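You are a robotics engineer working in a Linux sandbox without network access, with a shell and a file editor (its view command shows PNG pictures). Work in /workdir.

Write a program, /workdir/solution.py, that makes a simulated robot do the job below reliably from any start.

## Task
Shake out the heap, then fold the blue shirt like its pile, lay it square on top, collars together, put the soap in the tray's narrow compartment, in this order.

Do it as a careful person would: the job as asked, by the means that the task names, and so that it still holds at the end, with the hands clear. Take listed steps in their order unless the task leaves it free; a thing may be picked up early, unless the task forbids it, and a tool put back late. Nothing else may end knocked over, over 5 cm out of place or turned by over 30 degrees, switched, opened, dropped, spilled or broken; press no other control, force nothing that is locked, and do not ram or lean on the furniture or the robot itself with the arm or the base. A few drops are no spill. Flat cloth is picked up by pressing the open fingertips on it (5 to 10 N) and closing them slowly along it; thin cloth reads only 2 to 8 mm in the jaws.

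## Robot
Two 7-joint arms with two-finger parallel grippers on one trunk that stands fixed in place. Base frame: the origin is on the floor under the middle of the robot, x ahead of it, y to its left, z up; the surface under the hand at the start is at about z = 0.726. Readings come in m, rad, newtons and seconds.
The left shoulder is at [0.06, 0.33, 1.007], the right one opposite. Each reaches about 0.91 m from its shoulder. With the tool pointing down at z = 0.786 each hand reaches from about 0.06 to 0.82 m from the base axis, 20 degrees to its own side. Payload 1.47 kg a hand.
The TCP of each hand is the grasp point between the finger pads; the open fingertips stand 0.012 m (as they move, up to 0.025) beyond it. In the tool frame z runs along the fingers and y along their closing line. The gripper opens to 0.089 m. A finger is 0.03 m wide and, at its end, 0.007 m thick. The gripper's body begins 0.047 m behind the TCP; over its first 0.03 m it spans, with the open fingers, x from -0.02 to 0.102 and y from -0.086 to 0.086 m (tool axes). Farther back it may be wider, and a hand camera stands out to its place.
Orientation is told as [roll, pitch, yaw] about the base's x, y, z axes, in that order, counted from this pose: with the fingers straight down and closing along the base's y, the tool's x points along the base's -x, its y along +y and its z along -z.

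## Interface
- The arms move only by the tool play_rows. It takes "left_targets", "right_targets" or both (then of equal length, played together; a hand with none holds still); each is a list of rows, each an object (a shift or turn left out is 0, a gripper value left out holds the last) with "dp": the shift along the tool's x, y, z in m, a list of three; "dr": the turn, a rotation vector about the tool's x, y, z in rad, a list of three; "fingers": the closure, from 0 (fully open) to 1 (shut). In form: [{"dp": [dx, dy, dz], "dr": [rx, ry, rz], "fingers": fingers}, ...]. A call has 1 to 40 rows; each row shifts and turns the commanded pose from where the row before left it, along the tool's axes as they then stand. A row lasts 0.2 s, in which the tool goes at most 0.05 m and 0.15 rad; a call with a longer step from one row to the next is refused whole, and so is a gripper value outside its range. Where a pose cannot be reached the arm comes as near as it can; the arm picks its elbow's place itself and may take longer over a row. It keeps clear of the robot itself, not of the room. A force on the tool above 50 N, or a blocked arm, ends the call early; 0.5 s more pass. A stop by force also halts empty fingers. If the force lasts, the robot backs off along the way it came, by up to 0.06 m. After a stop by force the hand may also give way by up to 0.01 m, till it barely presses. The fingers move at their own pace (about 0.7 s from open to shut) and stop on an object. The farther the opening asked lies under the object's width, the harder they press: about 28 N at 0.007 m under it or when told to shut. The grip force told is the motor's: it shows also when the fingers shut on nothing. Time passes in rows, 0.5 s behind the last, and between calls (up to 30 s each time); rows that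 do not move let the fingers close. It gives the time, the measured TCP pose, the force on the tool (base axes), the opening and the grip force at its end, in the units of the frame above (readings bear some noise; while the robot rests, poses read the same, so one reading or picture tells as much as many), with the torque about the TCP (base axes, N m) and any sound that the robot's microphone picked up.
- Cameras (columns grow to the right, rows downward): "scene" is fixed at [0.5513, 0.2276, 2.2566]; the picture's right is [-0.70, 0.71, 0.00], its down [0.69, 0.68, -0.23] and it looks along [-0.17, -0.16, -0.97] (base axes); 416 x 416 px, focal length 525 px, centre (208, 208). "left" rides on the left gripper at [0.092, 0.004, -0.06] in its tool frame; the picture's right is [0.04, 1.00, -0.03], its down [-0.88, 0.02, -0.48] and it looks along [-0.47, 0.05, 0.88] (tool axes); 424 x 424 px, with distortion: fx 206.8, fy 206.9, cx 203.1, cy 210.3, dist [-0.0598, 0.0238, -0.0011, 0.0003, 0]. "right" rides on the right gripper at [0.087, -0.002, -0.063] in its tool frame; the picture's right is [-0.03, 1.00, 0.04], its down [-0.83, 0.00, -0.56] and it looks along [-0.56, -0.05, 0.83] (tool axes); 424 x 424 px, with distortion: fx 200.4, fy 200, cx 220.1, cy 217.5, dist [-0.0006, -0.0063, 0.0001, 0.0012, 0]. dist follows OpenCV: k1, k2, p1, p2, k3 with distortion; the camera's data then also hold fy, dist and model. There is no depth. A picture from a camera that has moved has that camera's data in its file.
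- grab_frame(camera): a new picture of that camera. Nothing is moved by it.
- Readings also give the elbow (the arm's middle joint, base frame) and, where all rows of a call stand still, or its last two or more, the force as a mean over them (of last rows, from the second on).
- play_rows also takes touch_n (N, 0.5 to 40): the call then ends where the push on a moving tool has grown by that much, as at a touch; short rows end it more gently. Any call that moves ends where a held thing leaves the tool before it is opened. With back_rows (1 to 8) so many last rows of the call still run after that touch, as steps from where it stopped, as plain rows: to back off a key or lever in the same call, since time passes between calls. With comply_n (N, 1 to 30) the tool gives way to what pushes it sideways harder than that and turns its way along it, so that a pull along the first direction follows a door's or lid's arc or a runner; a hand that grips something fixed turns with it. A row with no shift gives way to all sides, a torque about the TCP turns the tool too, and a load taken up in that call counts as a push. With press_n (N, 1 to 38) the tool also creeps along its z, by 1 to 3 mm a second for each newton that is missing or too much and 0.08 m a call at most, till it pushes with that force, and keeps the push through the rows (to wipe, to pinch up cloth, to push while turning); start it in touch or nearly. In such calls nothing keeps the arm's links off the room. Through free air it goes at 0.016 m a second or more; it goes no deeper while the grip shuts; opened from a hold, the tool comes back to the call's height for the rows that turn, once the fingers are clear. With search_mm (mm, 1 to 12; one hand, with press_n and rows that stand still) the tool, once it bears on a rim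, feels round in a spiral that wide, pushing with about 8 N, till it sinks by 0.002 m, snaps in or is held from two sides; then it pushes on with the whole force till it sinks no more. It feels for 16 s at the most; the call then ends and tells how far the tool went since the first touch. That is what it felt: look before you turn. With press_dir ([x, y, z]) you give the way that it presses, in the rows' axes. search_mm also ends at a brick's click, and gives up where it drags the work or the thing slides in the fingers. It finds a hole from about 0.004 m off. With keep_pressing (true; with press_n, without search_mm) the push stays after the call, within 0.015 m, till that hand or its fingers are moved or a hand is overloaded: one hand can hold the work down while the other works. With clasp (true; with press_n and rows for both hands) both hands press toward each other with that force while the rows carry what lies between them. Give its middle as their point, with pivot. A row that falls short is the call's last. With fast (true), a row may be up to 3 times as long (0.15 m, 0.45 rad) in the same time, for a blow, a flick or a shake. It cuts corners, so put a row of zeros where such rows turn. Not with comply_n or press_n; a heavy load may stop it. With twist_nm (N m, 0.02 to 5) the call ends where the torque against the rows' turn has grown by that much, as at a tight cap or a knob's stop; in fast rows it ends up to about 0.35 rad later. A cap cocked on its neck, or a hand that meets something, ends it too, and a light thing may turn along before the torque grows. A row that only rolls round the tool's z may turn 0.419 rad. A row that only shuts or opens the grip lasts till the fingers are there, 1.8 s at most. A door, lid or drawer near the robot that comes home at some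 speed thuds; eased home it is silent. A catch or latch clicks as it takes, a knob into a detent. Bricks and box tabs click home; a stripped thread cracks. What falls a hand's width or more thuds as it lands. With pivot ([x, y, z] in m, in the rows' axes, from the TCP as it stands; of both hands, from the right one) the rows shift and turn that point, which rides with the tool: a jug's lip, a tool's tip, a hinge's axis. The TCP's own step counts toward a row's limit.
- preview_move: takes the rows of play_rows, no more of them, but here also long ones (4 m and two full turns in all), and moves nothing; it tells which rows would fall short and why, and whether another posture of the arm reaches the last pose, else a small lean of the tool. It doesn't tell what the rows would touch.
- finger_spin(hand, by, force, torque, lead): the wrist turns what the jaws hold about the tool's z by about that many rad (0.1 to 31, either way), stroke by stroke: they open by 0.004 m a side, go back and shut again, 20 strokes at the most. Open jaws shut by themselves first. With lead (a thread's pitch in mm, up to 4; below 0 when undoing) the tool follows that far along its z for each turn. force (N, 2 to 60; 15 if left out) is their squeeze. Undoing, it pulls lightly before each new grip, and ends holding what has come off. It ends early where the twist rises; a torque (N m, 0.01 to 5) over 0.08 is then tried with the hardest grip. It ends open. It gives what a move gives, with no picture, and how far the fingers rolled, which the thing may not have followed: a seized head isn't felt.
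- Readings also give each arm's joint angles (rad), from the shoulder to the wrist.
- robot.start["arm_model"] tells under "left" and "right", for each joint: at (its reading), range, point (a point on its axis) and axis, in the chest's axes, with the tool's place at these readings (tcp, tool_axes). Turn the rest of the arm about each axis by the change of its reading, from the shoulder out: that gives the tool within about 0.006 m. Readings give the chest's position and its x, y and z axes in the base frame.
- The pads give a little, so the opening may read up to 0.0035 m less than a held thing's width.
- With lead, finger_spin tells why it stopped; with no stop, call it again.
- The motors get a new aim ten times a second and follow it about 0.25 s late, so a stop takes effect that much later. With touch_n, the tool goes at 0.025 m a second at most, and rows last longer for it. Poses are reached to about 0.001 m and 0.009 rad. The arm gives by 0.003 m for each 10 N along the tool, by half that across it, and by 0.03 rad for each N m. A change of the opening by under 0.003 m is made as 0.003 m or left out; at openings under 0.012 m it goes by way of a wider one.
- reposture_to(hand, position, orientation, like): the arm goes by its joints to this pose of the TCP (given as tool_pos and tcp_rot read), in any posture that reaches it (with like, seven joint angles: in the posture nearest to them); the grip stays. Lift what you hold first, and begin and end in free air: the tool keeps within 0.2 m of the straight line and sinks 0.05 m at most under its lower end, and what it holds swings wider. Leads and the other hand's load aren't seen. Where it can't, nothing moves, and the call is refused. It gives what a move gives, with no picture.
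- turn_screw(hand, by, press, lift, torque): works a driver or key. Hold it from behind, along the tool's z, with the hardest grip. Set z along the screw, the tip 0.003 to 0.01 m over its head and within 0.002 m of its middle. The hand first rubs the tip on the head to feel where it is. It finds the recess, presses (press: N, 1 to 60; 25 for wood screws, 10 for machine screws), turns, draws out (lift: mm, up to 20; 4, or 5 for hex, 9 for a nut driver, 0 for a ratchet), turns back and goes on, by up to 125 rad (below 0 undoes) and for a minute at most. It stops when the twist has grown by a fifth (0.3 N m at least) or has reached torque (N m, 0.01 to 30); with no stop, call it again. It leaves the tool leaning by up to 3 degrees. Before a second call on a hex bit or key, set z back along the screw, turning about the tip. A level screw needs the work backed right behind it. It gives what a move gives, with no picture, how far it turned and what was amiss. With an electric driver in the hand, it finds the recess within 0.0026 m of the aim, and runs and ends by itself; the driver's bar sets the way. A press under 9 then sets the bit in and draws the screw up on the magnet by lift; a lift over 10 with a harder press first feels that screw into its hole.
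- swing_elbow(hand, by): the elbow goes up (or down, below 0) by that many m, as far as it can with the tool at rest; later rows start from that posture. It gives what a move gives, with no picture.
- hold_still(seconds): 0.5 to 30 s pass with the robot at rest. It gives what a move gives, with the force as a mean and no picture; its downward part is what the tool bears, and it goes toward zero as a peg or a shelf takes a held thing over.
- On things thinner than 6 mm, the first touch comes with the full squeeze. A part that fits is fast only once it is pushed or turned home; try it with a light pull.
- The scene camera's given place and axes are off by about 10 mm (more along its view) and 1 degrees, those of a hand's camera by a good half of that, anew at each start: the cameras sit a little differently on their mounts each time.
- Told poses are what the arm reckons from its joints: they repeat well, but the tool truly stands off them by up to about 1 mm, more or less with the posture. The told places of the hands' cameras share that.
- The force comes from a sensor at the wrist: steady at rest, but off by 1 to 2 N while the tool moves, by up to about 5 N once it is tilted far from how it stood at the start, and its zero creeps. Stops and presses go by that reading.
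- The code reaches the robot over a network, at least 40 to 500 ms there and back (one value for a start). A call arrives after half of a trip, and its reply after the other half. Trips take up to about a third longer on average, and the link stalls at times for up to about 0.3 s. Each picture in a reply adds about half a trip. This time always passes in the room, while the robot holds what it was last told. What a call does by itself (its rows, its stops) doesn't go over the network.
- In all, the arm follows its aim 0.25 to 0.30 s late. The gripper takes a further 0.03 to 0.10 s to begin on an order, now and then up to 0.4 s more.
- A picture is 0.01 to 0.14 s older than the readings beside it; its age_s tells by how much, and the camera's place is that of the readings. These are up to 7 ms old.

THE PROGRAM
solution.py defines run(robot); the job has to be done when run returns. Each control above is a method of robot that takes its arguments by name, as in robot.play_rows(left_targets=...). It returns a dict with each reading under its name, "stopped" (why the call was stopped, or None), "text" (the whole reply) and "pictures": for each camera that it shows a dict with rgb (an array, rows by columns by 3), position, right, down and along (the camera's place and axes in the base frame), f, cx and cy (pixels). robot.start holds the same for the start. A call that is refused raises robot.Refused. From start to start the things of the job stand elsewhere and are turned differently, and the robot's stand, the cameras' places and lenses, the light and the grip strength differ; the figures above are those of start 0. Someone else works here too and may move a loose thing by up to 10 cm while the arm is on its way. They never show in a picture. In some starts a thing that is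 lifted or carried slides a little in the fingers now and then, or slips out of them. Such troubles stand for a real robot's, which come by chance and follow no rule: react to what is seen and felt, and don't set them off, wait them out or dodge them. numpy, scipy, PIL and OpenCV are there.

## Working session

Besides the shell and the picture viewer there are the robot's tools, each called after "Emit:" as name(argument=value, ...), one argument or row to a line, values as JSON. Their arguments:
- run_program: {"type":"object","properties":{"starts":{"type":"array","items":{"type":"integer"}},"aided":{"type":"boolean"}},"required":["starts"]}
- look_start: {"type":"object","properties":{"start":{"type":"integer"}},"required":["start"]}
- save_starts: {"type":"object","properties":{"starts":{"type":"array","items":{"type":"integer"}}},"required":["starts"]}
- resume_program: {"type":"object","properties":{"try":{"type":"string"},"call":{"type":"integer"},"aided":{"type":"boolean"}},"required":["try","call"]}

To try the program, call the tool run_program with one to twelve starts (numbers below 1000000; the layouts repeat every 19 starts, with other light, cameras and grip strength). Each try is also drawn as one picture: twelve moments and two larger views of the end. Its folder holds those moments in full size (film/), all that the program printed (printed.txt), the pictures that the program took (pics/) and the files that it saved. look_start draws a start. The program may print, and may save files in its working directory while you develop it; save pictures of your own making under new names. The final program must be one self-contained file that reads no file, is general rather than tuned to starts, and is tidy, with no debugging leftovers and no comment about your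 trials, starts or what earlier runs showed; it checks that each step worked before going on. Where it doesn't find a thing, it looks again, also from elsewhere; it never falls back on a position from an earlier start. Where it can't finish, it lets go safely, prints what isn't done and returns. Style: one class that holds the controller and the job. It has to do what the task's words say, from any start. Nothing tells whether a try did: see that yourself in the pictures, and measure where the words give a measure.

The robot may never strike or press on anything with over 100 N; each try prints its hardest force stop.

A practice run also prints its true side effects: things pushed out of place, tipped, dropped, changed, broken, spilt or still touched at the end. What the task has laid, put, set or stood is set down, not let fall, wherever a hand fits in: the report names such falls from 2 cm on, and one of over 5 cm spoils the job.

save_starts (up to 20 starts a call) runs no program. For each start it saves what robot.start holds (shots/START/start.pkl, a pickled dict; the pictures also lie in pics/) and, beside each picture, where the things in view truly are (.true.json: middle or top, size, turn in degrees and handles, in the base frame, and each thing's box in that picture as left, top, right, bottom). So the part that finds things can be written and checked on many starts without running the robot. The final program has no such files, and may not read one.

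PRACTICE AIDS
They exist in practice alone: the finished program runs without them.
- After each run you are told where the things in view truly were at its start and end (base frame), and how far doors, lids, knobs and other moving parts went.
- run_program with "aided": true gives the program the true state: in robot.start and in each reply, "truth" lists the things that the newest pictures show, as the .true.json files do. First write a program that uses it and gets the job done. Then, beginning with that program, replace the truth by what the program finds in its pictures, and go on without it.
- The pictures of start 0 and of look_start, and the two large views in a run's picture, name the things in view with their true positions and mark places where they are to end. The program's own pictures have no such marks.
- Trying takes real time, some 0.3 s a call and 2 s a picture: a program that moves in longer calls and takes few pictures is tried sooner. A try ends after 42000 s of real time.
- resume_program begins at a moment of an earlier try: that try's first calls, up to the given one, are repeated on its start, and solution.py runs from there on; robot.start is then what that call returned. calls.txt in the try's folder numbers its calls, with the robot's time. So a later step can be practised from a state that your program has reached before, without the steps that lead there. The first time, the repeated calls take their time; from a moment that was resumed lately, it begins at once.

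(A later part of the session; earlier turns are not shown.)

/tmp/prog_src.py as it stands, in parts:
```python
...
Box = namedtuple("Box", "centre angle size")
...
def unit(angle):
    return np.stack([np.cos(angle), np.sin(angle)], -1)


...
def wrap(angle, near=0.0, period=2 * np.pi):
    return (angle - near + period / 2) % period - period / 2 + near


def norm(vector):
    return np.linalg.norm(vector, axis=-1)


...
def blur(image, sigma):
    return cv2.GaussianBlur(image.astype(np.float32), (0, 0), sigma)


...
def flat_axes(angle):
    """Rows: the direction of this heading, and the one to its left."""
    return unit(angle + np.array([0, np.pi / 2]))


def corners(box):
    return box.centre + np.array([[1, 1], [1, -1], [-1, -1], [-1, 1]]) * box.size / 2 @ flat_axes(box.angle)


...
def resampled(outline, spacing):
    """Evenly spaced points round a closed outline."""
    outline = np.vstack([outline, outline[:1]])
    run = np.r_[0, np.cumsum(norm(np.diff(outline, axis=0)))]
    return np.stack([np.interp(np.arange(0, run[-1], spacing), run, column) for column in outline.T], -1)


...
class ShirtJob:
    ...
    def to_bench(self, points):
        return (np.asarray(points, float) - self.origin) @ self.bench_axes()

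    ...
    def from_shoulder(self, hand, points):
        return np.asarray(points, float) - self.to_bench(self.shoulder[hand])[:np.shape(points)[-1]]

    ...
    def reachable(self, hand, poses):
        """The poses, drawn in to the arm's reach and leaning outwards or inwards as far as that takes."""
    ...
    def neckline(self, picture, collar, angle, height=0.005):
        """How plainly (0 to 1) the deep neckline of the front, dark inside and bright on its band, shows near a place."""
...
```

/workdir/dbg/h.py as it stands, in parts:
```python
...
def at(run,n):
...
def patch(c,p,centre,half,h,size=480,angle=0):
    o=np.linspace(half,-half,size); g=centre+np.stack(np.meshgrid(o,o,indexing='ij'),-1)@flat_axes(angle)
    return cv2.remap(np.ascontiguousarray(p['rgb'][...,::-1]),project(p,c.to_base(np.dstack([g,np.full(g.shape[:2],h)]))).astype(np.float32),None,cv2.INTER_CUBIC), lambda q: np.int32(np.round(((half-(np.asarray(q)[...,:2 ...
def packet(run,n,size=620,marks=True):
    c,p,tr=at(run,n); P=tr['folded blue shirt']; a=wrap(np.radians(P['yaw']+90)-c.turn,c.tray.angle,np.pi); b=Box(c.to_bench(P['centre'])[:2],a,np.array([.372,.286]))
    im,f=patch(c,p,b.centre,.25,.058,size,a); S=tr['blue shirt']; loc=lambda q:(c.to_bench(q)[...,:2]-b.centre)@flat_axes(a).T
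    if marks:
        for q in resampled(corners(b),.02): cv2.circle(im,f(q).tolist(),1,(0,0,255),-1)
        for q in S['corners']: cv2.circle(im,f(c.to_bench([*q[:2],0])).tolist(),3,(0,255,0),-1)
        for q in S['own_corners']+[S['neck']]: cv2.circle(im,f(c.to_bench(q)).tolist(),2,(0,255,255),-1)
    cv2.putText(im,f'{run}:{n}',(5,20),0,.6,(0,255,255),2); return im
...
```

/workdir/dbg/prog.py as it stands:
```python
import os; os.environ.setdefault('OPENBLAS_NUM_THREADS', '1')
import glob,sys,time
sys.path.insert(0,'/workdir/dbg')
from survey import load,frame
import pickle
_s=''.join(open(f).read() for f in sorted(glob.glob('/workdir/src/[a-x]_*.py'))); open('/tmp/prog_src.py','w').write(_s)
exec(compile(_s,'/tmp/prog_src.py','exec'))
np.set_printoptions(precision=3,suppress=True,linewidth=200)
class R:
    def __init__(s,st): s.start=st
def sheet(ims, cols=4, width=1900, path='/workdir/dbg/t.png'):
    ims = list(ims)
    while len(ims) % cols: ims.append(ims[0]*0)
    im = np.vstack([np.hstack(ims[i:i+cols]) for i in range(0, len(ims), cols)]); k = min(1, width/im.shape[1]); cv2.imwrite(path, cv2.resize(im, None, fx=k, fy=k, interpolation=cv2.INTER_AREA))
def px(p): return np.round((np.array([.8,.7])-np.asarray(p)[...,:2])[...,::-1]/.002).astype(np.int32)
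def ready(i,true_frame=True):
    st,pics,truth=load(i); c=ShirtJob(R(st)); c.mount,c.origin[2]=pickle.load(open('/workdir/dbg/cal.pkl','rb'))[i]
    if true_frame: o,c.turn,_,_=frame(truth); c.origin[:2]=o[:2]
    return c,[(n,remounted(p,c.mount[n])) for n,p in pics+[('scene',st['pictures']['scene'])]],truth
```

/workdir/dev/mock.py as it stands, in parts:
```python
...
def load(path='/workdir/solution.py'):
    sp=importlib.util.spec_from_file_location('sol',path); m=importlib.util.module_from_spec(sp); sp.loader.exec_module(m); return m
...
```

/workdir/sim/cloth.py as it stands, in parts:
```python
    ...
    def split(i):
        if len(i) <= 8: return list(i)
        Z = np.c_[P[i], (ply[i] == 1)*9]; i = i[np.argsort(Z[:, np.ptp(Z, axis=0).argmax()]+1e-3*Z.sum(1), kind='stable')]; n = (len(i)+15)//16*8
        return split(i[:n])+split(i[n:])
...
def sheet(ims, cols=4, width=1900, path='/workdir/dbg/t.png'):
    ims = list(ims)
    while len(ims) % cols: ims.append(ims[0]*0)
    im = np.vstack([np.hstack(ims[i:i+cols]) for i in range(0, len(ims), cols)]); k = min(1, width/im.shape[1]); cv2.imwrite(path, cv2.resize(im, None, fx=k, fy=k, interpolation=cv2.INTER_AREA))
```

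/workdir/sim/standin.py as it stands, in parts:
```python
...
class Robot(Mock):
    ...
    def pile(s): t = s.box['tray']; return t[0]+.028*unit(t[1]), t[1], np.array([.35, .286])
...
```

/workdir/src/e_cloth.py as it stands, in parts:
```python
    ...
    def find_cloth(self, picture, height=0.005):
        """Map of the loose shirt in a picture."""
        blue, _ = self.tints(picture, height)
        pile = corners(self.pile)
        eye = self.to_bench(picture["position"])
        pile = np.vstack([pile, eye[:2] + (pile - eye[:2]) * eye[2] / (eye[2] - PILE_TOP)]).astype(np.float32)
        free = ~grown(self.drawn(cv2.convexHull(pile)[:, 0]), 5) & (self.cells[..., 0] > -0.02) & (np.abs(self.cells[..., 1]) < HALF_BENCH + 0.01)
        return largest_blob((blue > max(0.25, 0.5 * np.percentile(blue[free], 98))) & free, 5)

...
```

View /workdir/dbg/t.png

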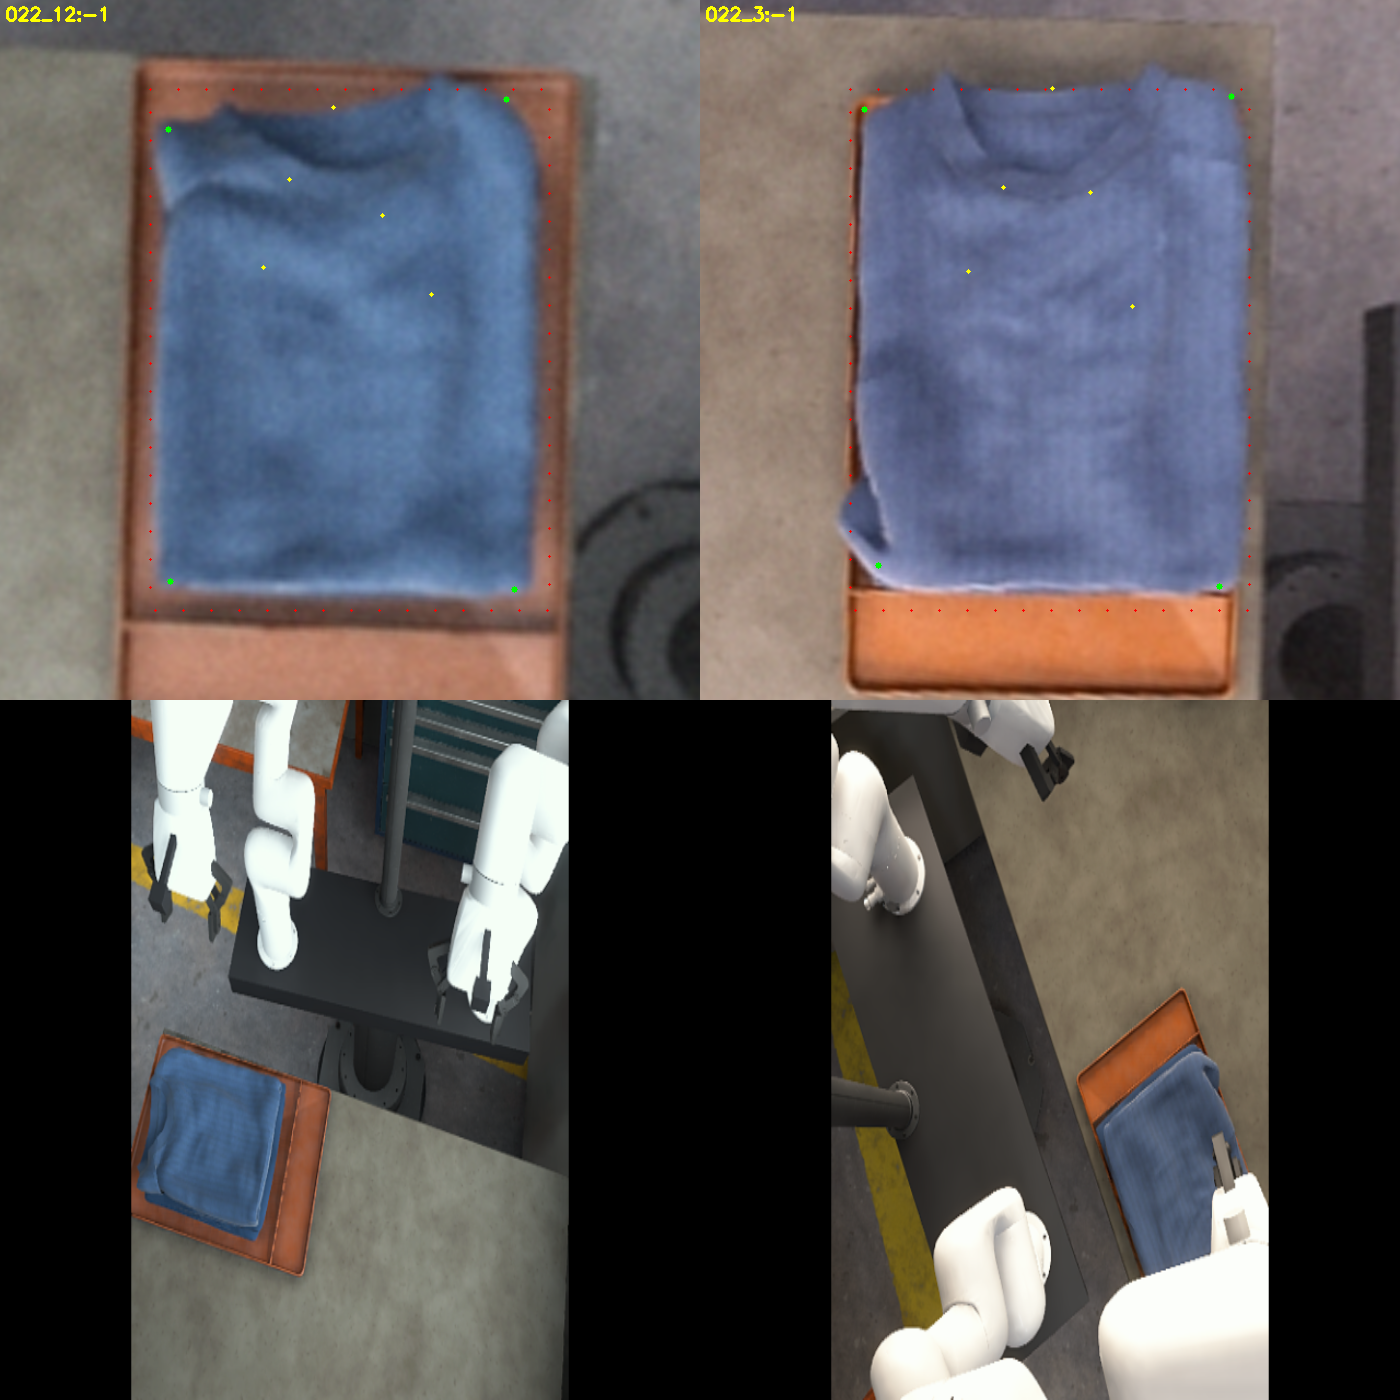

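```bash
cd /workdir/dbg; python3 - <<'E'
from prog import *
for i in range(19):
    c,pics,truth=ready(i)
    if i==0: print([j['range'] for j in c.robot.start['arm_model']['right']['joints']] if 'joints' in c.robot.start['arm_model']['right'] else c.robot.start['arm_model']['right']); print(type(truth), list(truth)[:8] if isinstance(truth,dict) else [t['name'] for t in truth])
    T=truth if isinstance(truth,dict) else {t['name']:t for t in truth}
    comp=[t for n,t in T.items() if 'compartment' in n][0]; tray=[t for n,t in T.items() if n.endswith('tray')][0]; pile=T['folded blue shirt']; soap=T.get('soap',{})
    p=c.to_bench(comp['centre']); tr=c.to_bench(tray['centre']); end=tr[0]-max(tray['size'][:2])/2
    L=lambda q: c.reachable('right',[[*q,0,0,.4,0]])[0,4]
    print(i,c.to_bench(c.shoulder['right'])[:2],p[:2],comp['size'][:2],'pile gap %.3f'%(c.to_bench(pile['centre'])[0]-.186-end),'dL %.2f'%norm(c.from_shoulder('left',p[:2]+[0,.08])),'lean rim',np.array([L([end,tr[1]+o]) for o in (-.08,0,.08)]),'soap',np.array([L([end+.037,tr[1]+o]) for o in (-.08,0,.08)]),soap.get('size'))
E
cd ..; ./lg 022_3 72 97; sed -n 1,200p sim/r1.py
```

```text
{'at': [1.40918, -0.5154, -0.87389, 2.21587, -0.40404, 1.29381, -2.42095], 'range': [[-3.05433, 3.05433], [-2.02458, 2.05949], [-3.05433, 3.05433], [-0.05236, 3.15905], [-3.05433, 3.05433], [-1.65806, 3.10669], [-3.05433, 3.05433]], 'point': [[0.06, -0.33, 0.0], [0.06, -0.33, 0.0], [0.0368, -0.4725, 0.2549], [0.0812, -0.4501, 0.2715], [0.3638, -0.243, 0.2476], [0.3638, -0.243, 0.2476], [0.4213, -0.1928, 0.1508]], 'axis': [[0.0, 0.0, 1.0], [-0.987, 0.161, 0.0], [-0.0793, -0.4864, 0.8701], [-0.526, 0.7619, 0.378], [0.7243, 0.6342, -0.2704], [-0.6589, 0.7523, -0.0006], [0.0028, 0.0017, -1.0]], 'slides': [False, False, False, False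, False, False, False], 'tcp': [0.4217, -0.1926, 0.001], 'tool_axes': [[-1.0, 0.0014, -0.0028], [0.0014, 1.0, 0.0017], [0.0028, 0.0017, -1.0]]}
<class 'dict'> ['blue shirt', 'soap', "tray's narrow compartment", 'folded blue shirt', 'orange van tray']
[74] trail/pinch 18s t=114.4 r:[.228 -.039 .006] w=45.4 [-.1 -.3 .4]
[75] trail/pinch 11s t=115.2 r:[.228 -.039 .003] w=45.7 [-.4 -1.2 2.4]
[76] trail/pinch 11s t=116.0 r:[.228 -.038 .002] w=46.1 [-2. -1. 6.3]
[77] trail/pinch 54s t=119.0 r:[.227 -.04 .028] w=4.7 [-.2 -.2 .1]
[78] spread_shirt/trail 37s t=121.6 r:[.239 .219 .823] w=4.7 [-1. -.5 -2.]
[79] trail/shake 29s t=123.7 r:[.24 .22 .821] w=4.7 [-.8 -1.1 -1.7]
[80] spread_shirt/trail 33s t=126.1 r:[.24 -.239 .359] w=4.3 [-.6 -.1 -.4]
[81] pic left spread_shirt/trail .21
[83] trail/pinch 15s t=130.5 l:[.215 .178 .004] w=44.6 [-.3 .2 1.9]
[84] trail/pinch 11s t=131.3 l:[.215 .178 .003] w=44.6 [-1.2 1.1 4.7]
[85] trail/pinch 47s t=134.7 l:[.214 .177 .031] w=5.0 [. . -.3]
[86] hang/hang 39s t=137.6 l:[.251 .355 .649] w=4.7 [-.2 -.6 -1.1] r:[.251 -.124 .65] w=4.3 [-1. -.4 -1.]
[87] hang/hang 22s t=139.2 l:[.249 .415 .65] w=4.7 [. -.5 -1.1] r:[.25 -.125 .65] w=4.3 [-.6 -.1 -.6]
[88] hang/hang 21s t=140.2 l:[.25 .476 .651] w=4.7 [.2 -.8 -1.1] r:[.25 -.125 .65] w=4.3 [-.5 -.4 -.7]
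[89] hang/hang 17s t=141.2 l:[.25 .52 .649] w=4.7 [.2 -1.2 -1.5] r:[.25 -.14 .65] w=4.3 [-.6 .3 -.4]
[90] hang/hang 13s t=142.0 l:[.25 .519 .65] w=4.7 [.1 -2.4 -1.1] r:[.25 -.198 .65] w=4.7 [-.2 1.8 -.6]
[91] hang/shake 30s t=144.0 l:[.25 .52 .65] w=4.7 [.1 -3.3 -.5] r:[.25 -.199 .65] w=4.7 [-.4 1.6 -1.]
[92] pic scene spread_shirt/hang .13
[93] lay_towards/lay 67s t=148.7 l:[.031 .519 .021] w=4.7 [.3 -2.3 .5] r:[.029 -.203 .022] w=4.3 [.6 1.9 .1]
[94] lay/release 21s t=151.3 l:[.032 .519 .161] w=88.9 [-.2 .1 .] r:[.029 -.202 .163] w=88.9 [.2 -.2 -.1]
[97] pic left experiment/spread_shirt .64
FIT [-.134 .391 5.498] .014 .23
 best_grips ({'left': ([.028, .522]), 'right': ([.432, .152])}, (.5386866925566238), (.055340137769160316))
from standin import *
from multiprocessing import Pool
import traceback, shutil, time
def job(a):
    i, seed = a; d = f'/tmp/sim/{i}_{seed}'; shutil.rmtree(d, ignore_errors=True); os.makedirs(d); os.chdir(d); t = time.time()
    r = Robot(i, seed); c, m = controller(r); out = ''
    try: exec(sys.argv[1], {**vars(m), **globals(), 'c': c, 'r': r, 'm': m})
    except Exception: out = traceback.format_exc()[-330:]
    L = {int(l[1:l.index(']')]): l.split()[1] for l in open('log.txt') if l[0] == '[' and l[1:l.index(']')].isdigit()}
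    print(i, seed, 't=%.0f/%.0f real %.0f' % (r.t, r.active, time.time()-t), ' '.join(f'{n}{L.get(n,"")}:{k}={v}' for (n, k), v in r.warn.items()), out, flush=True)
if __name__ == '__main__': Pool(2).map(job, eval(sys.argv[2]), 1)Traceback (most recent call last):
  File "<stdin>", line 7, in <module>
KeyError: 'centre'
```

```bash
cd /workdir/dbg; python3 - <<'E'
from prog import *
for i in range(19):
    c,pics,T=ready(i)
    comp=[t for n,t in T.items() if 'compartment' in n][0]; tray=[t for n,t in T.items() if n.endswith('tray')][0]; pile=T['folded blue shirt']; soap=T.get('soap',{})
    if i==0: print(comp,tray)
    tr=c.to_bench(tray['centre']); end=tr[0]-max(tray['size'][:2])/2; p=np.array([end+.04,tr[1]])
    L=lambda q: c.reachable('right',[[*q,0,0,.4,0]])[0,4]
    print(i,c.to_bench(c.shoulder['right'])[:2],p[:2],'pile gap %.3f'%(c.to_bench(pile['centre'])[0]-.186-end),'dL %.2f'%norm(c.from_shoulder('left',p[:2]+[0,.08])),'lean rim',np.array([L([end,tr[1]+o]) for o in (-.08,0,.08)]).round(2),'soap',np.array([L([end+.037,tr[1]+o]) for o in (-.08,0,.08)]).round(2),soap.get('size'))
E
cd ..; grep -h "pinch" runs/022*/log.txt | grep -v travel | awk '{print $1}' | tr -d '\n'; echo; ./lg 022_12 100 116
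```

```text
{'name': "tray's narrow compartment", 'top': [0.403, -0.457, 0.73], 'size': [0.307, 0.077], 'yaw': -88.0} {'name': 'orange van tray', 'centre': [0.603, -0.451, 0.735], 'size': [0.317, 0.485, 0.018], 'yaw': -88.0, 'tilt': 0, 'foot_top_z': [0.726, 0.744]}
0 [-0.248 -0.279] [ 0.088 -0.419] pile gap 0.093 dL 0.78 lean rim [0.4  0.32 0.19] soap [0.4  0.4  0.33] [0.073, 0.044, 0.026]
1 [-0.23  -0.156] [ 0.094 -0.414] pile gap 0.086 dL 0.89 lean rim [0.4  0.4  0.38] soap [0.4 0.4 0.4] [0.07, 0.042, 0.027]
2 [-0.25  -0.241] [ 0.074 -0.428] pile gap 0.110 dL 0.82 lean rim [0.4  0.39 0.22] soap [0.4  0.4  0.34] [0.072, 0.043, 0.025]
3 [-0.242 -0.302] [ 0.101 -0.409] pile gap 0.077 dL 0.79 lean rim [0.4  0.28 0.19] soap [0.4  0.4  0.34] [0.079, 0.047, 0.025]
[74][75][76][82][83][84][99][100][101][102][103][104][105][106][107][108][124][125][126][143][144][145][76][77][78][79][85][86][87][102][103][104][105][122][123][124][141][142][143][157][158][159][182][183][184][185][74][75][76][77][83][84][85][100][101][102][117][118][119][134][135][136][150][151][152][174][175][176]
[102] spread_shirt/pinch 6s t=186.5 l:[.04 .524 .003] w=45.6 [-1.1 -1. 4.] r:[.441 .12 .009] w=45.0 [.8 .5 1.5]
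[103] spread_shirt/pinch 9s t=187.4 l:[.04 .523 .002] w=45.9 [-1.6 -2.4 6.7] r:[.441 .12 .009] w=45.0 [-.8 -.2 2.9]
[104] spread_shirt/pinch 8s t=188.3 l:[.041 .523 .001] w=46.5 [-1.4 -3.2 8.8] r:[.442 .12 .009] w=45.3 [-1.4 -.9 5.5]
[105] spread_shirt/pinch 56s t=191.9 l:[.04 .524 .027] w=4.3 [1.5 -2.2 -.1] r:[.44 .12 .034] w=3.1 [-1.5 1.1 -.2]
[106] hang/hang 33s t=194.2 l:[.25 .376 .67] w=4.0 [.1 -.8 .4] r:[.25 -.147 .666] w=3.1 [1.4 .6 -2.1]
[107] hang/hang 23s t=195.9 l:[.248 .407 .669] w=4.0 [-.3 -1.4 .1] r:[.25 -.148 .673] w=3.1 [-.2 1.4 -.9]
[108] hang/hang 13s t=196.8 l:[.249 .435 .671] w=4.0 [-.8 -4.4 .2] r:[.25 -.146 .67] w=3.1 [.2 3.6 -.6]
[109] hang/hang 12s t=197.7 l:[.251 .423 .67] w=4.0 [-.4 -2.8 -.3] r:[.25 -.149 .669] w=3.1 [-.2 2.2 -.9]
[110] hang/shake 24s t=199.7 l:[.251 .423 .669] w=4.0 [. -2.9 -.4] r:[.251 -.149 .669] w=3.1 [-.5 2.5 -.4]
[111] pic scene spread_shirt/hang .13
[112] lay_towards/lay 56s t=204.7 l:[.034 .42 .021] w=4.0 [.2 -3.1 .1] r:[.036 -.151 .022] w=3.1 [.3 1.7 -.1]
[113] lay/release 17s t=207.8 l:[.034 .42 .161] w=88.7 [-.3 -.3 -.1] r:[.035 -.151 .161] w=88.3 [.2 -.3 -.3]
[116] pic left experiment/spread_shirt .83
FIT [.177 .425 4.714] -.000 .26
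 best_grips ({'left': ([.4 , .406]), 'right': ([.41 , -.152])}, (.5387337253449425), (.04936155623770862))Traceback (most recent call last):
  File "<stdin>", line 4, in <module>
IndexError: list index out of range
```

```bash
cd /workdir/dbg; python3 - <<'E'
from prog import *
for i in range(4,19):
    c,pics,T=ready(i)
    tray=[t for n,t in T.items() if n.endswith('tray')][0]; pile=T['folded blue shirt']; soap=T.get('soap',{})
    tr=c.to_bench(tray['centre']); end=tr[0]-max(tray['size'][:2])/2; p=np.array([end+.04,tr[1]])
    L=lambda q: c.reachable('right',[[*q,0,0,.4,0]])[0,4]
    print(i,c.to_bench(c.shoulder['right'])[:2],p[:2],'pile gap %.3f'%(c.to_bench(pile['centre'])[0]-.186-end),'dL %.2f'%norm(c.from_shoulder('left',p[:2]+[0,.08])),'lean rim',np.array([L([end,tr[1]+o]) for o in (-.08,0,.08)]).round(2),'soap',np.array([L([end+.037,tr[1]+o]) for o in (-.08,0,.08)]).round(2),soap.get('size'))
E
cd ..; ./lg 022_0 96 104
```

```text
[96] pic left experiment/spread_shirt .64
FIT [-.128 -.073 .803] .014 .20
 best_grips ({'left': ([.432, .18]), 'right': ([.04 , -.212])}, (.5374884578350875), (.04024642249980882))
[99] spread_shirt/pinch 23s t=177.0 l:[.432 .181 .003] w=44.9 [.1 -.3 1.3] r:[.041 -.218 .011] w=49.9 [-5. -15.1 25.8]
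[100] spread_shirt/pinch 10s t=177.8 l:[.433 .181 .003] w=44.9 [-.7 .1 3.7] r:[.041 -.217 .012] w=49.5 [-5.2 -13.1 23.9]
[101] spread_shirt/pinch 9s t=178.7 l:[.433 .18 .002] w=45.2 [-.4 -.4 5.6] r:[.041 -.216 .013] w=48.4 [-4.4 -10.2 20.8]
[102] spread_shirt/pinch 7s t=179.5 l:[.434 .18 .003] w=45.2 [-2.3 .2 8.2] r:[.041 -.216 .013] w=48.0 [-3.4 -8.6 18.3]
[103] spread_shirt/pinch 8s t=180.3 l:[.434 .18 .003] w=45.2 [-2.2 .8 9.7] r:[.041 -.215 .014] w=48.0 [-3.6 -7.9 18.4]
[104] spread_shirt/pinch 8s t=181.2 l:[.434 .18 .003] w=45.2 [-1.7 .3 10.4] r:[.041 -.215 .014] w=47.6 [-3.6 -6.6 16.5]Traceback (most recent call last):
  File "<stdin>", line 4, in <module>
IndexError: list index out of range
```

```bash
cd /workdir/dbg; python3 - <<'E'
from prog import *
for i in range(4,19):
  try:
    c,pics,T=ready(i)
    tray=[t for n,t in T.items() if n.endswith('tray')][0]; pile=T['folded blue shirt']; soap=T.get('soap',{})
    tr=c.to_bench(tray['centre']); end=tr[0]-max(tray['size'][:2])/2; p=np.array([end+.04,tr[1]])
    L=lambda q: c.reachable('right',[[*q,0,0,.4,0]])[0,4]
    print(i,c.to_bench(c.shoulder['right'])[:2],p[:2],'pile gap %.3f'%(c.to_bench(pile['centre'])[0]-.186-end),'dL %.2f'%norm(c.from_shoulder('left',p[:2]+[0,.08])),'lean rim',np.array([L([end,tr[1]+o]) for o in (-.08,0,.08)]).round(2),'soap',np.array([L([end+.037,tr[1]+o]) for o in (-.08,0,.08)]).round(2),soap.get('size'))
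  except Exception as e: print(i,repr(e))
E
cd ..; grep -ho '"name": "soap"[^}]*' -r shots --include=*.true.json | grep -o '"size[^]]*]\|"tilt": [0-9]*' | sort | uniq -c | head -40; python3 - <<'E'
import json,glob
S=set()
for f in glob.glob('/workdir/shots/*/pics/*.true.json'):
    d=json.load(open(f)); d=d if isinstance(d,list) else d.get('things',d)
    for t in d:
        if isinstance(t,dict) and t.get('name')=='soap': S.add((int(f.split('/')[3]),tuple(t['size']),t.get('tilt')))
print(sorted(S))
E
```

```text
4 IndexError('list index out of range')
5 [-0.122 -0.168] [ 0.083 -0.421] pile gap 0.099 dL 0.87 lean rim [0.4  0.38 0.17] soap [0.4 0.4 0.2] [0.074, 0.044, 0.028]
6 [-0.185 -0.403] [ 0.089 -0.418] pile gap 0.092 dL 0.69 lean rim [ 0.04 -0.08 -0.02] soap [0.15 0.06 0.1 ] [0.074, 0.044, 0.027]
7 [-0.242 -0.271] [ 0.082 -0.422] pile gap 0.101 dL 0.83 lean rim [0.4  0.31 0.16] soap [0.4  0.4  0.29] [0.071, 0.043, 0.028]
8 [-0.204 -0.279] [ 0.086 -0.419] pile gap 0.094 dL 0.79 lean rim [0.4  0.2  0.03] soap [0.4  0.3  0.16] [0.074, 0.045, 0.026]
9 [-0.203 -0.23 ] [ 0.085 -0.42 ] pile gap 0.096 dL 0.84 lean rim [0.4  0.32 0.12] soap [0.4  0.4  0.23] [0.07, 0.042, 0.028]
10 [-0.209 -0.196] [ 0.088 -0.418] pile gap 0.093 dL 0.89 lean rim [0.4  0.4  0.22] soap [0.4  0.4  0.32] [0.071, 0.043, 0.027]
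11 [-0.127 -0.25 ] [ 0.085 -0.42 ] pile gap 0.096 dL 0.77 lean rim [ 0.37  0.16 -0.11] soap [ 0.4   0.2  -0.03] [0.077, 0.046, 0.025]
12 [-0.252 -0.358] [ 0.069 -0.43 ] pile gap 0.115 dL 0.75 lean rim [0.31 0.15 0.1 ] soap [0.4  0.29 0.24] [0.072, 0.043, 0.027]
13 [-0.281 -0.175] [ 0.089 -0.418] pile gap 0.092 dL 0.86 lean rim [0.4 0.4 0.4] soap [0.4 0.4 0.4] [0.073, 0.044, 0.028]
14 [-0.157 -0.089] [ 0.102 -0.409] pile gap 0.076 dL 0.93 lean rim [0.4 0.4 0.4] soap [0.4 0.4 0.4] [0.071, 0.042, 0.025]
15 [-0.214 -0.256] [ 0.075 -0.426] pile gap 0.108 dL 0.82 lean rim [0.4  0.27 0.08] soap [0.4  0.36 0.19] [0.078, 0.047, 0.028]
16 [-0.189 -0.142] [ 0.084 -0.421] pile gap 0.098 dL 0.90 lean rim [0.4  0.4  0.32] soap [0.4  0.4  0.39] [0.08, 0.048, 0.025]
17 [-0.278 -0.24 ] [ 0.082 -0.422] pile gap 0.100 dL 0.82 lean rim [0.4  0.4  0.34] soap [0.4 0.4 0.4] [0.072, 0.043, 0.028]
18 [-0.119 -0.146] [ 0.083 -0.421] pile gap 0.099 dL 0.88 lean rim [0.4  0.4  0.23] soap [0.4  0.4  0.26] [0.07, 0.042, 0.027]
      6 "size": [0.07, 0.042, 0.027]
      3 "size": [0.07, 0.042, 0.028]
      3 "size": [0.071, 0.042, 0.025]
      3 "size": [0.071, 0.043, 0.027]
      3 "size": [0.071, 0.043, 0.028]
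      3 "size": [0.072, 0.043, 0.025]
      3 "size": [0.072, 0.043, 0.027]
      3 "size": [0.072, 0.043, 0.028]
      6 "size": [0.073, 0.044, 0.026]
      3 "size": [0.073, 0.044, 0.028]
      3 "size": [0.074, 0.044, 0.027]
      3 "size": [0.074, 0.044, 0.028]
      3 "size": [0.074, 0.045, 0.026]
      3 "size": [0.077, 0.046, 0.025]
      3 "size": [0.078, 0.047, 0.028]
      3 "size": [0.079, 0.047, 0.025]
      3 "size": [0.08, 0.048, 0.024]
      3 "size": [0.08, 0.048, 0.025]
     60 "tilt": 0
[(0, (0.073, 0.044, 0.026), 0), (1, (0.07, 0.042, 0.027), 0), (2, (0.072, 0.043, 0.025), 0), (3, (0.079, 0.047, 0.025), 0), (4, (0.08, 0.048, 0.024), 0), (5, (0.074, 0.044, 0.028), 0), (6, (0.074, 0.044, 0.027), 0), (7, (0.071, 0.043, 0.028), 0), (8, (0.074, 0.045, 0.026), 0), (9, (0.07, 0.042, 0.028), 0), (10, (0.071, 0.043, 0.027), 0), (11, (0.077, 0.046, 0.025), 0), (12, (0.072, 0.043, 0.027), 0), (13, (0.073, 0.044, 0.028), 0), (14, (0.071, 0.042, 0.025), 0), (15, (0.078, 0.047, 0.028), 0), (16, (0.08, 0.048, 0.025), 0), (17, (0.072, 0.043, 0.028), 0), (18, (0.07, 0.042, 0.027), 0), (19, (0.073, 0.044, 0.026), 0)]
```

```bash
cd /workdir; ./lg 022_12 154 191; ./lg 022_3 147 159;  ./lg 022_3 171 182
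```

```text
[154] pic left experiment/spread_shirt .87
OUTLINE [.268 .435 -1.568] [3 2 4 4 6 6 6 -3 2 2 2 -1 -2 -1 -1 2 1 1 1 1 15 13 8 4 3 0 6 11 12 9 -3 -1 -1 -1 1 1 3 3 5 5 5 5 3 3 3 3 3 3 3 0]
REFUSED ['travel', 'reposture'] it found no way there; nothing moved
REFUSED ['travel', 'reposture'] it found no way there; nothing moved
[156] pinch/travel 2s t=297.6 l:[.487 .134 .147] w=45.0 [.2 -.6 .6] r:[.049 .132 .139] w=45.0 [-.6 .3 -.6]
[157] fold_across/pinch 11s t=299.2 l:[.487 .131 .008] w=45.0 [-.9 -.5 3.] r:[.054 .132 .001] w=45.0 [.3 . .9]
[158] fold_across/pinch 13s t=300.1 l:[.487 .131 .007] w=45.0 [-.8 -1. 4.2] r:[.054 .132 .001] w=45.3 [-.6 -1.8 5.8]
[159] fold_across/pinch 48s t=303.4 l:[.486 .132 .034] w=3.1 [-.1 -1. .7] r:[.055 .132 .027] w=4.0 [.2 -.1 -.2]
[160] experiment/fold_across 48s t=306.5 l:[.231 .413 .403] w=3.1 [-.2 -1.3 -.1] r:[.23 -.015 .4] w=4.0 [-.3 .2 -.9]
[161] straighten/reposture 29s t=308.5 r:[.231 -.014 .4] w=4.0 [.1 .4 -1.2]
[162] fold_across/lay 77s t=313.4 l:[.05 .416 .015] w=3.1 [.5 -1.5 1.3] r:[.048 -.015 .016] w=3.7 [.3 .5 .4]
[163] lay/release 26s t=316.1 l:[.05 .416 .154] w=88.7 [-.1 -.8 .2] r:[.049 -.015 .156] w=88.7 [-.4 -.2 -.3]
[167] pic left side_fold_line/look_at .52
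LINE [.046 .079] [.29 .077] -.08200000000000074
[169] pic right locate_tray/look_at .52
 find_tray Box(centre=([.285, -.426]), angle=(.0), size=([.518, .336]))
 find_pile Box(centre=([.317, -.429]), angle=(.017239671630410736), size=([.348, .284]))
[171] put_tray/turn_tray 1s t=329.7 r:[.03 -.427 .021] w=88.7 [-.5 -.4 -.4]
[172] put_tray/turn_tray 2s t=331.9 r:[.028 -.426 -.006] w=88.7 [-.1 .4 .]
[173] put_tray/turn_tray 18s t=337.6 r:[.174 -.109 -.005] w=88.7 [-2.7 -.3 1.6]
[174] put_tray/turn_tray 19s t=339.1 r:[.175 -.11 -.004] w=88.7 [.2 -.1 -.3]
[175] put_tray/turn_tray 13s t=340.3 r:[.175 -.11 .145] w=88.7 [-.1 -. .]
[177] pic right locate_tray/look_at .52
 find_tray Box(centre=([.181, -.365]), angle=(-1.5461099823810551), size=([.515, .337]))
 find_pile Box(centre=([.178, -.399]), angle=(-1.5267072705073361), size=([.352, .279]))
[179] pic left side_fold_line/look_at .52
LINE [.044 .079] [.288 .077] -.08000000000000074
[182] fold_onto_pile/pinch 9s t=353.2 l:[.044 .079 .004] w=60.1 [-.3 -.5 .6] r:[.289 .077 .005] w=60.1 [-.3 -.3 .]
[183] fold_onto_pile/pinch 14s t=354.1 l:[.044 .079 .001] w=60.1 [-1.3 . 3.4] r:[.288 .077 .001] w=60.1 [-.7 -.9 2.6]
[184] fold_onto_pile/pinch 14s t=355.1 l:[.044 .079 -.] w=60.5 [-2.1 .3 6.3] r:[.289 .078 .001] w=60.5 [-1.8 -1.2 5.1]
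[185] fold_onto_pile/pinch 80s t=359.0 l:[.044 .08 .027] w=5.6 [.1 -.9 .4] r:[.289 .077 .027] w=6.5 [-.5 -.1 -.3]
[186] experiment/fold_onto_pile 78s t=363.1 l:[.07 -.255 .574] w=5.3 [-. -2.2 .2] r:[.082 -.506 .572] w=6.5 [-.3 2.5 -1.3]
[187] experiment/fold_onto_pile 101s t=368.0 l:[.062 -.256 .073] w=5.3 [-.1 -2. .4] r:[.075 -.509 .075] w=6.5 [.1 1.3 -.1]
[188] fold_onto_pile/release 29s t=371.1 l:[.062 -.256 .213] w=88.7 [-.2 -.9 .4] r:[.075 -.509 .214] w=88.7 [. -.2 -.3]
[191] pic right run/experiment .27
[147] pic left experiment/spread_shirt .89
OUTLINE [.272 .455 -1.565] [2 4 4 4 6 6 3 -2 2 0 -1 2 1 1 1 0 0 0 0 0 8 10 9 5 -1 -3 11 12 15 19 0 0 0 0 0 -1 2 2 1 1 3 0 -1 -1 3 1 1 0 3 3]
[150] fold_across/pinch 9s t=271.7 l:[.492 .153 .005] w=44.6 [.2 -.5 2.3] r:[.056 .152 .002] w=35.6 [.2 -.2 3.5]
[151] fold_across/pinch 7s t=272.5 l:[.492 .153 .005] w=44.6 [-.4 -.1 4.3] r:[.056 .152 .001] w=44.6 [-1.1 -1.2 7.4]
[152] fold_across/pinch 119s t=279.9 l:[.492 .154 .032] w=4.0 [-.3 -.6 -.1] r:[.055 .152 .027] w=3.6 [.3 -.2 -.4]
[153] experiment/fold_across 48s t=282.9 l:[.229 .451 .4] w=3.6 [.2 -.6 -.7] r:[.231 .021 .398] w=3.6 [-.1 -.4 -1.]
[154] fold_across/lay 76s t=287.7 l:[.05 .454 .014] w=3.6 [.3 -.8 .8] r:[.051 .023 .015] w=3.6 [.4 -.1 .4]
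[155] lay/release 25s t=290.3 l:[.05 .454 .155] w=88.9 [-.2 -.2 -.1] r:[.051 .023 .155] w=88.9 [. -.3 -.2]
[159] pic left side_fold_line/look_at .5
LINE [.05 .115] [.294 .112] -.056000000000000716
[171] pic left side_fold_line/look_at .5
LINE [.05 .116] [.294 .113] -.056000000000000716
[174] fold_onto_pile/pinch 11s t=322.5 l:[.049 .115 .003] w=60.1 [. . .5] r:[.295 .112 .004] w=60.1 [-.1 -.3 .]
[175] fold_onto_pile/pinch 14s t=323.3 l:[.05 .115 .001] w=60.1 [-.8 .8 4.2] r:[.294 .112 .001] w=60.1 [-.9 -.1 3.1]
[176] fold_onto_pile/pinch 172s t=330.0 l:[.049 .115 .029] w=6.8 [-.4 -.1 -.3] r:[.294 .112 .03] w=7.6 [. -.2 .5]
[177] experiment/fold_onto_pile 75s t=334.0 l:[.067 -.197 .571] w=6.5 [-1.1 -1.5 -1.3] r:[.079 -.449 .572] w=7.2 [-1.3 -. -1.2]
[178] experiment/fold_onto_pile 100s t=339.5 l:[.063 -.193 .074] w=6.5 [-.1 -.9 .3] r:[.07 -.446 .073] w=7.2 [.1 -.2 .2]
[179] fold_onto_pile/release 41s t=342.1 l:[.062 -.194 .215] w=88.9 [.1 -.3 -.1] r:[.07 -.446 .213] w=88.9 [-.1 -.3 .4]
[182] pic right run/experiment .29
```

```bash
cd /workdir/dbg; python3 - <<'E'
from h import *
ims=[]
for r,n in (('022_12',154),('022_12',167),('022_3',147),('022_3',159)):
    c,p,tr=at(r,n); im,f=patch(c,p,np.array([.25,.18]),.36,.005,800); g=im.astype(np.float32); ims.append(np.clip(g+2.5*(blur(g,1.2)-blur(g,14)),0,255).astype(np.uint8)[60:700]); print(r,n,c.to_bench([0,0,tr['blue shirt']['top_z']])[2],c.to_bench(tr['blue shirt']['own_corners']))
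sheet(ims,2)
E
```

```text
022_12 154 0.023699900000133334 [[ 0.5    0.436  0.006]
 [ 0.035  0.435  0.01 ]
 [ 0.035 -0.079  0.001]
 [ 0.453 -0.121  0.001]]
022_12 167 0.03269990000013334 [[ 0.322  0.425  0.006]
 [ 0.271  0.     0.002]
 [ 0.256 -0.049  0.004]
 [ 0.264  0.485  0.003]]
022_3 147 0.03109995000001664 [[ 0.503  0.455  0.002]
 [ 0.048  0.448  0.018]
 [ 0.001 -0.05   0.008]
 [ 0.47  -0.088  0.001]]
022_3 159 0.04209995000001665 [[ 0.306  0.464  0.016]
 [ 0.293  0.012  0.015]
 [ 0.261 -0.024  0.001]
 [ 0.275  0.473  0.005]]
```

View /workdir/dbg/t.png

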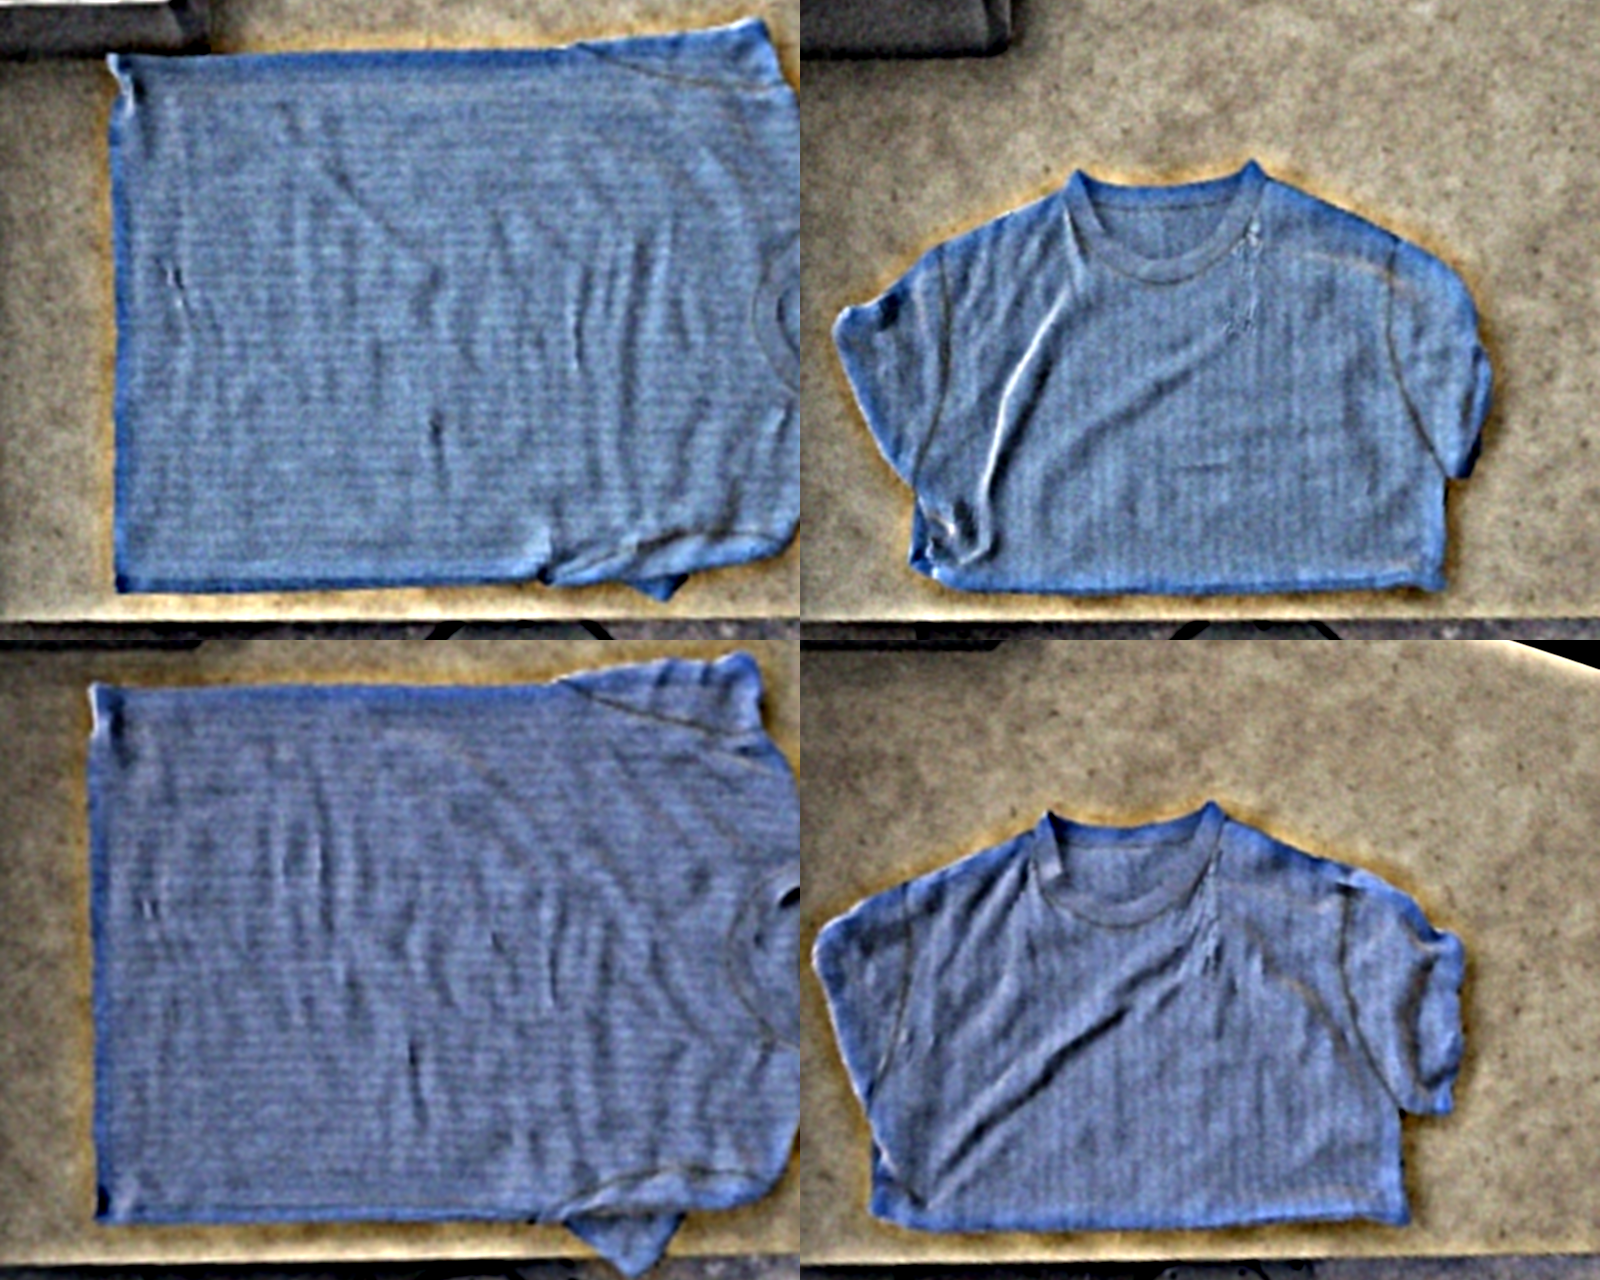

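```bash
cd /workdir/dbg; python3 - <<'E'
from h import *
ims=[]
for r,n,h in (('022_12',177,.04),('022_12',-1,.058),('022_3',169,.04),('022_3',-1,.058)):
    c,p,tr=at(r,n); P=tr['folded blue shirt']; pile=at(r,-1)[0].pile; a=wrap(np.radians(P['yaw']+90)-c.turn,pile.angle,np.pi); b=Box(c.to_bench(P['centre'])[:2],a,np.array([.372,.286]))
    im,f=patch(c,p,b.centre,.23,h,470,a)
    for q in resampled(corners(b),.015): cv2.circle(im,f(q).tolist(),1,(0,0,255),-1)
    for q in resampled(corners(pile),.015): cv2.circle(im,f(q).tolist(),1,(0,255,0),-1)
    ims.append(im); print(r,n,'eye',c.to_bench(p['position']),(pile.centre-b.centre)@flat_axes(a).T,pile.angle-a,c.tray.angle-a,c.neckline(p,pile.centre+.19*unit(a),a,h+.008))
sheet(ims,4)
E
```

```text
022_12 177 eye [ 0.121 -0.371  0.654] [-0.006  0.001] -0.009482058158143403 0.010804231057384595 0.2732150629936554
022_12 -1 eye [ 0.122 -0.368  0.654] [-0.006  0.001] -0.009482058158143403 -0.028884770031862406 0.5778338462926461
022_3 169 eye [ 0.176 -0.304  0.65 ] [-0.003  0.   ] 0.00030054125381684393 0.014057695416811233 0.3442503867263093
022_3 -1 eye [ 0.177 -0.299  0.649] [-0.003  0.   ] 0.00030054125381684393 -0.014983866632581888 0.5746453840506665
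```

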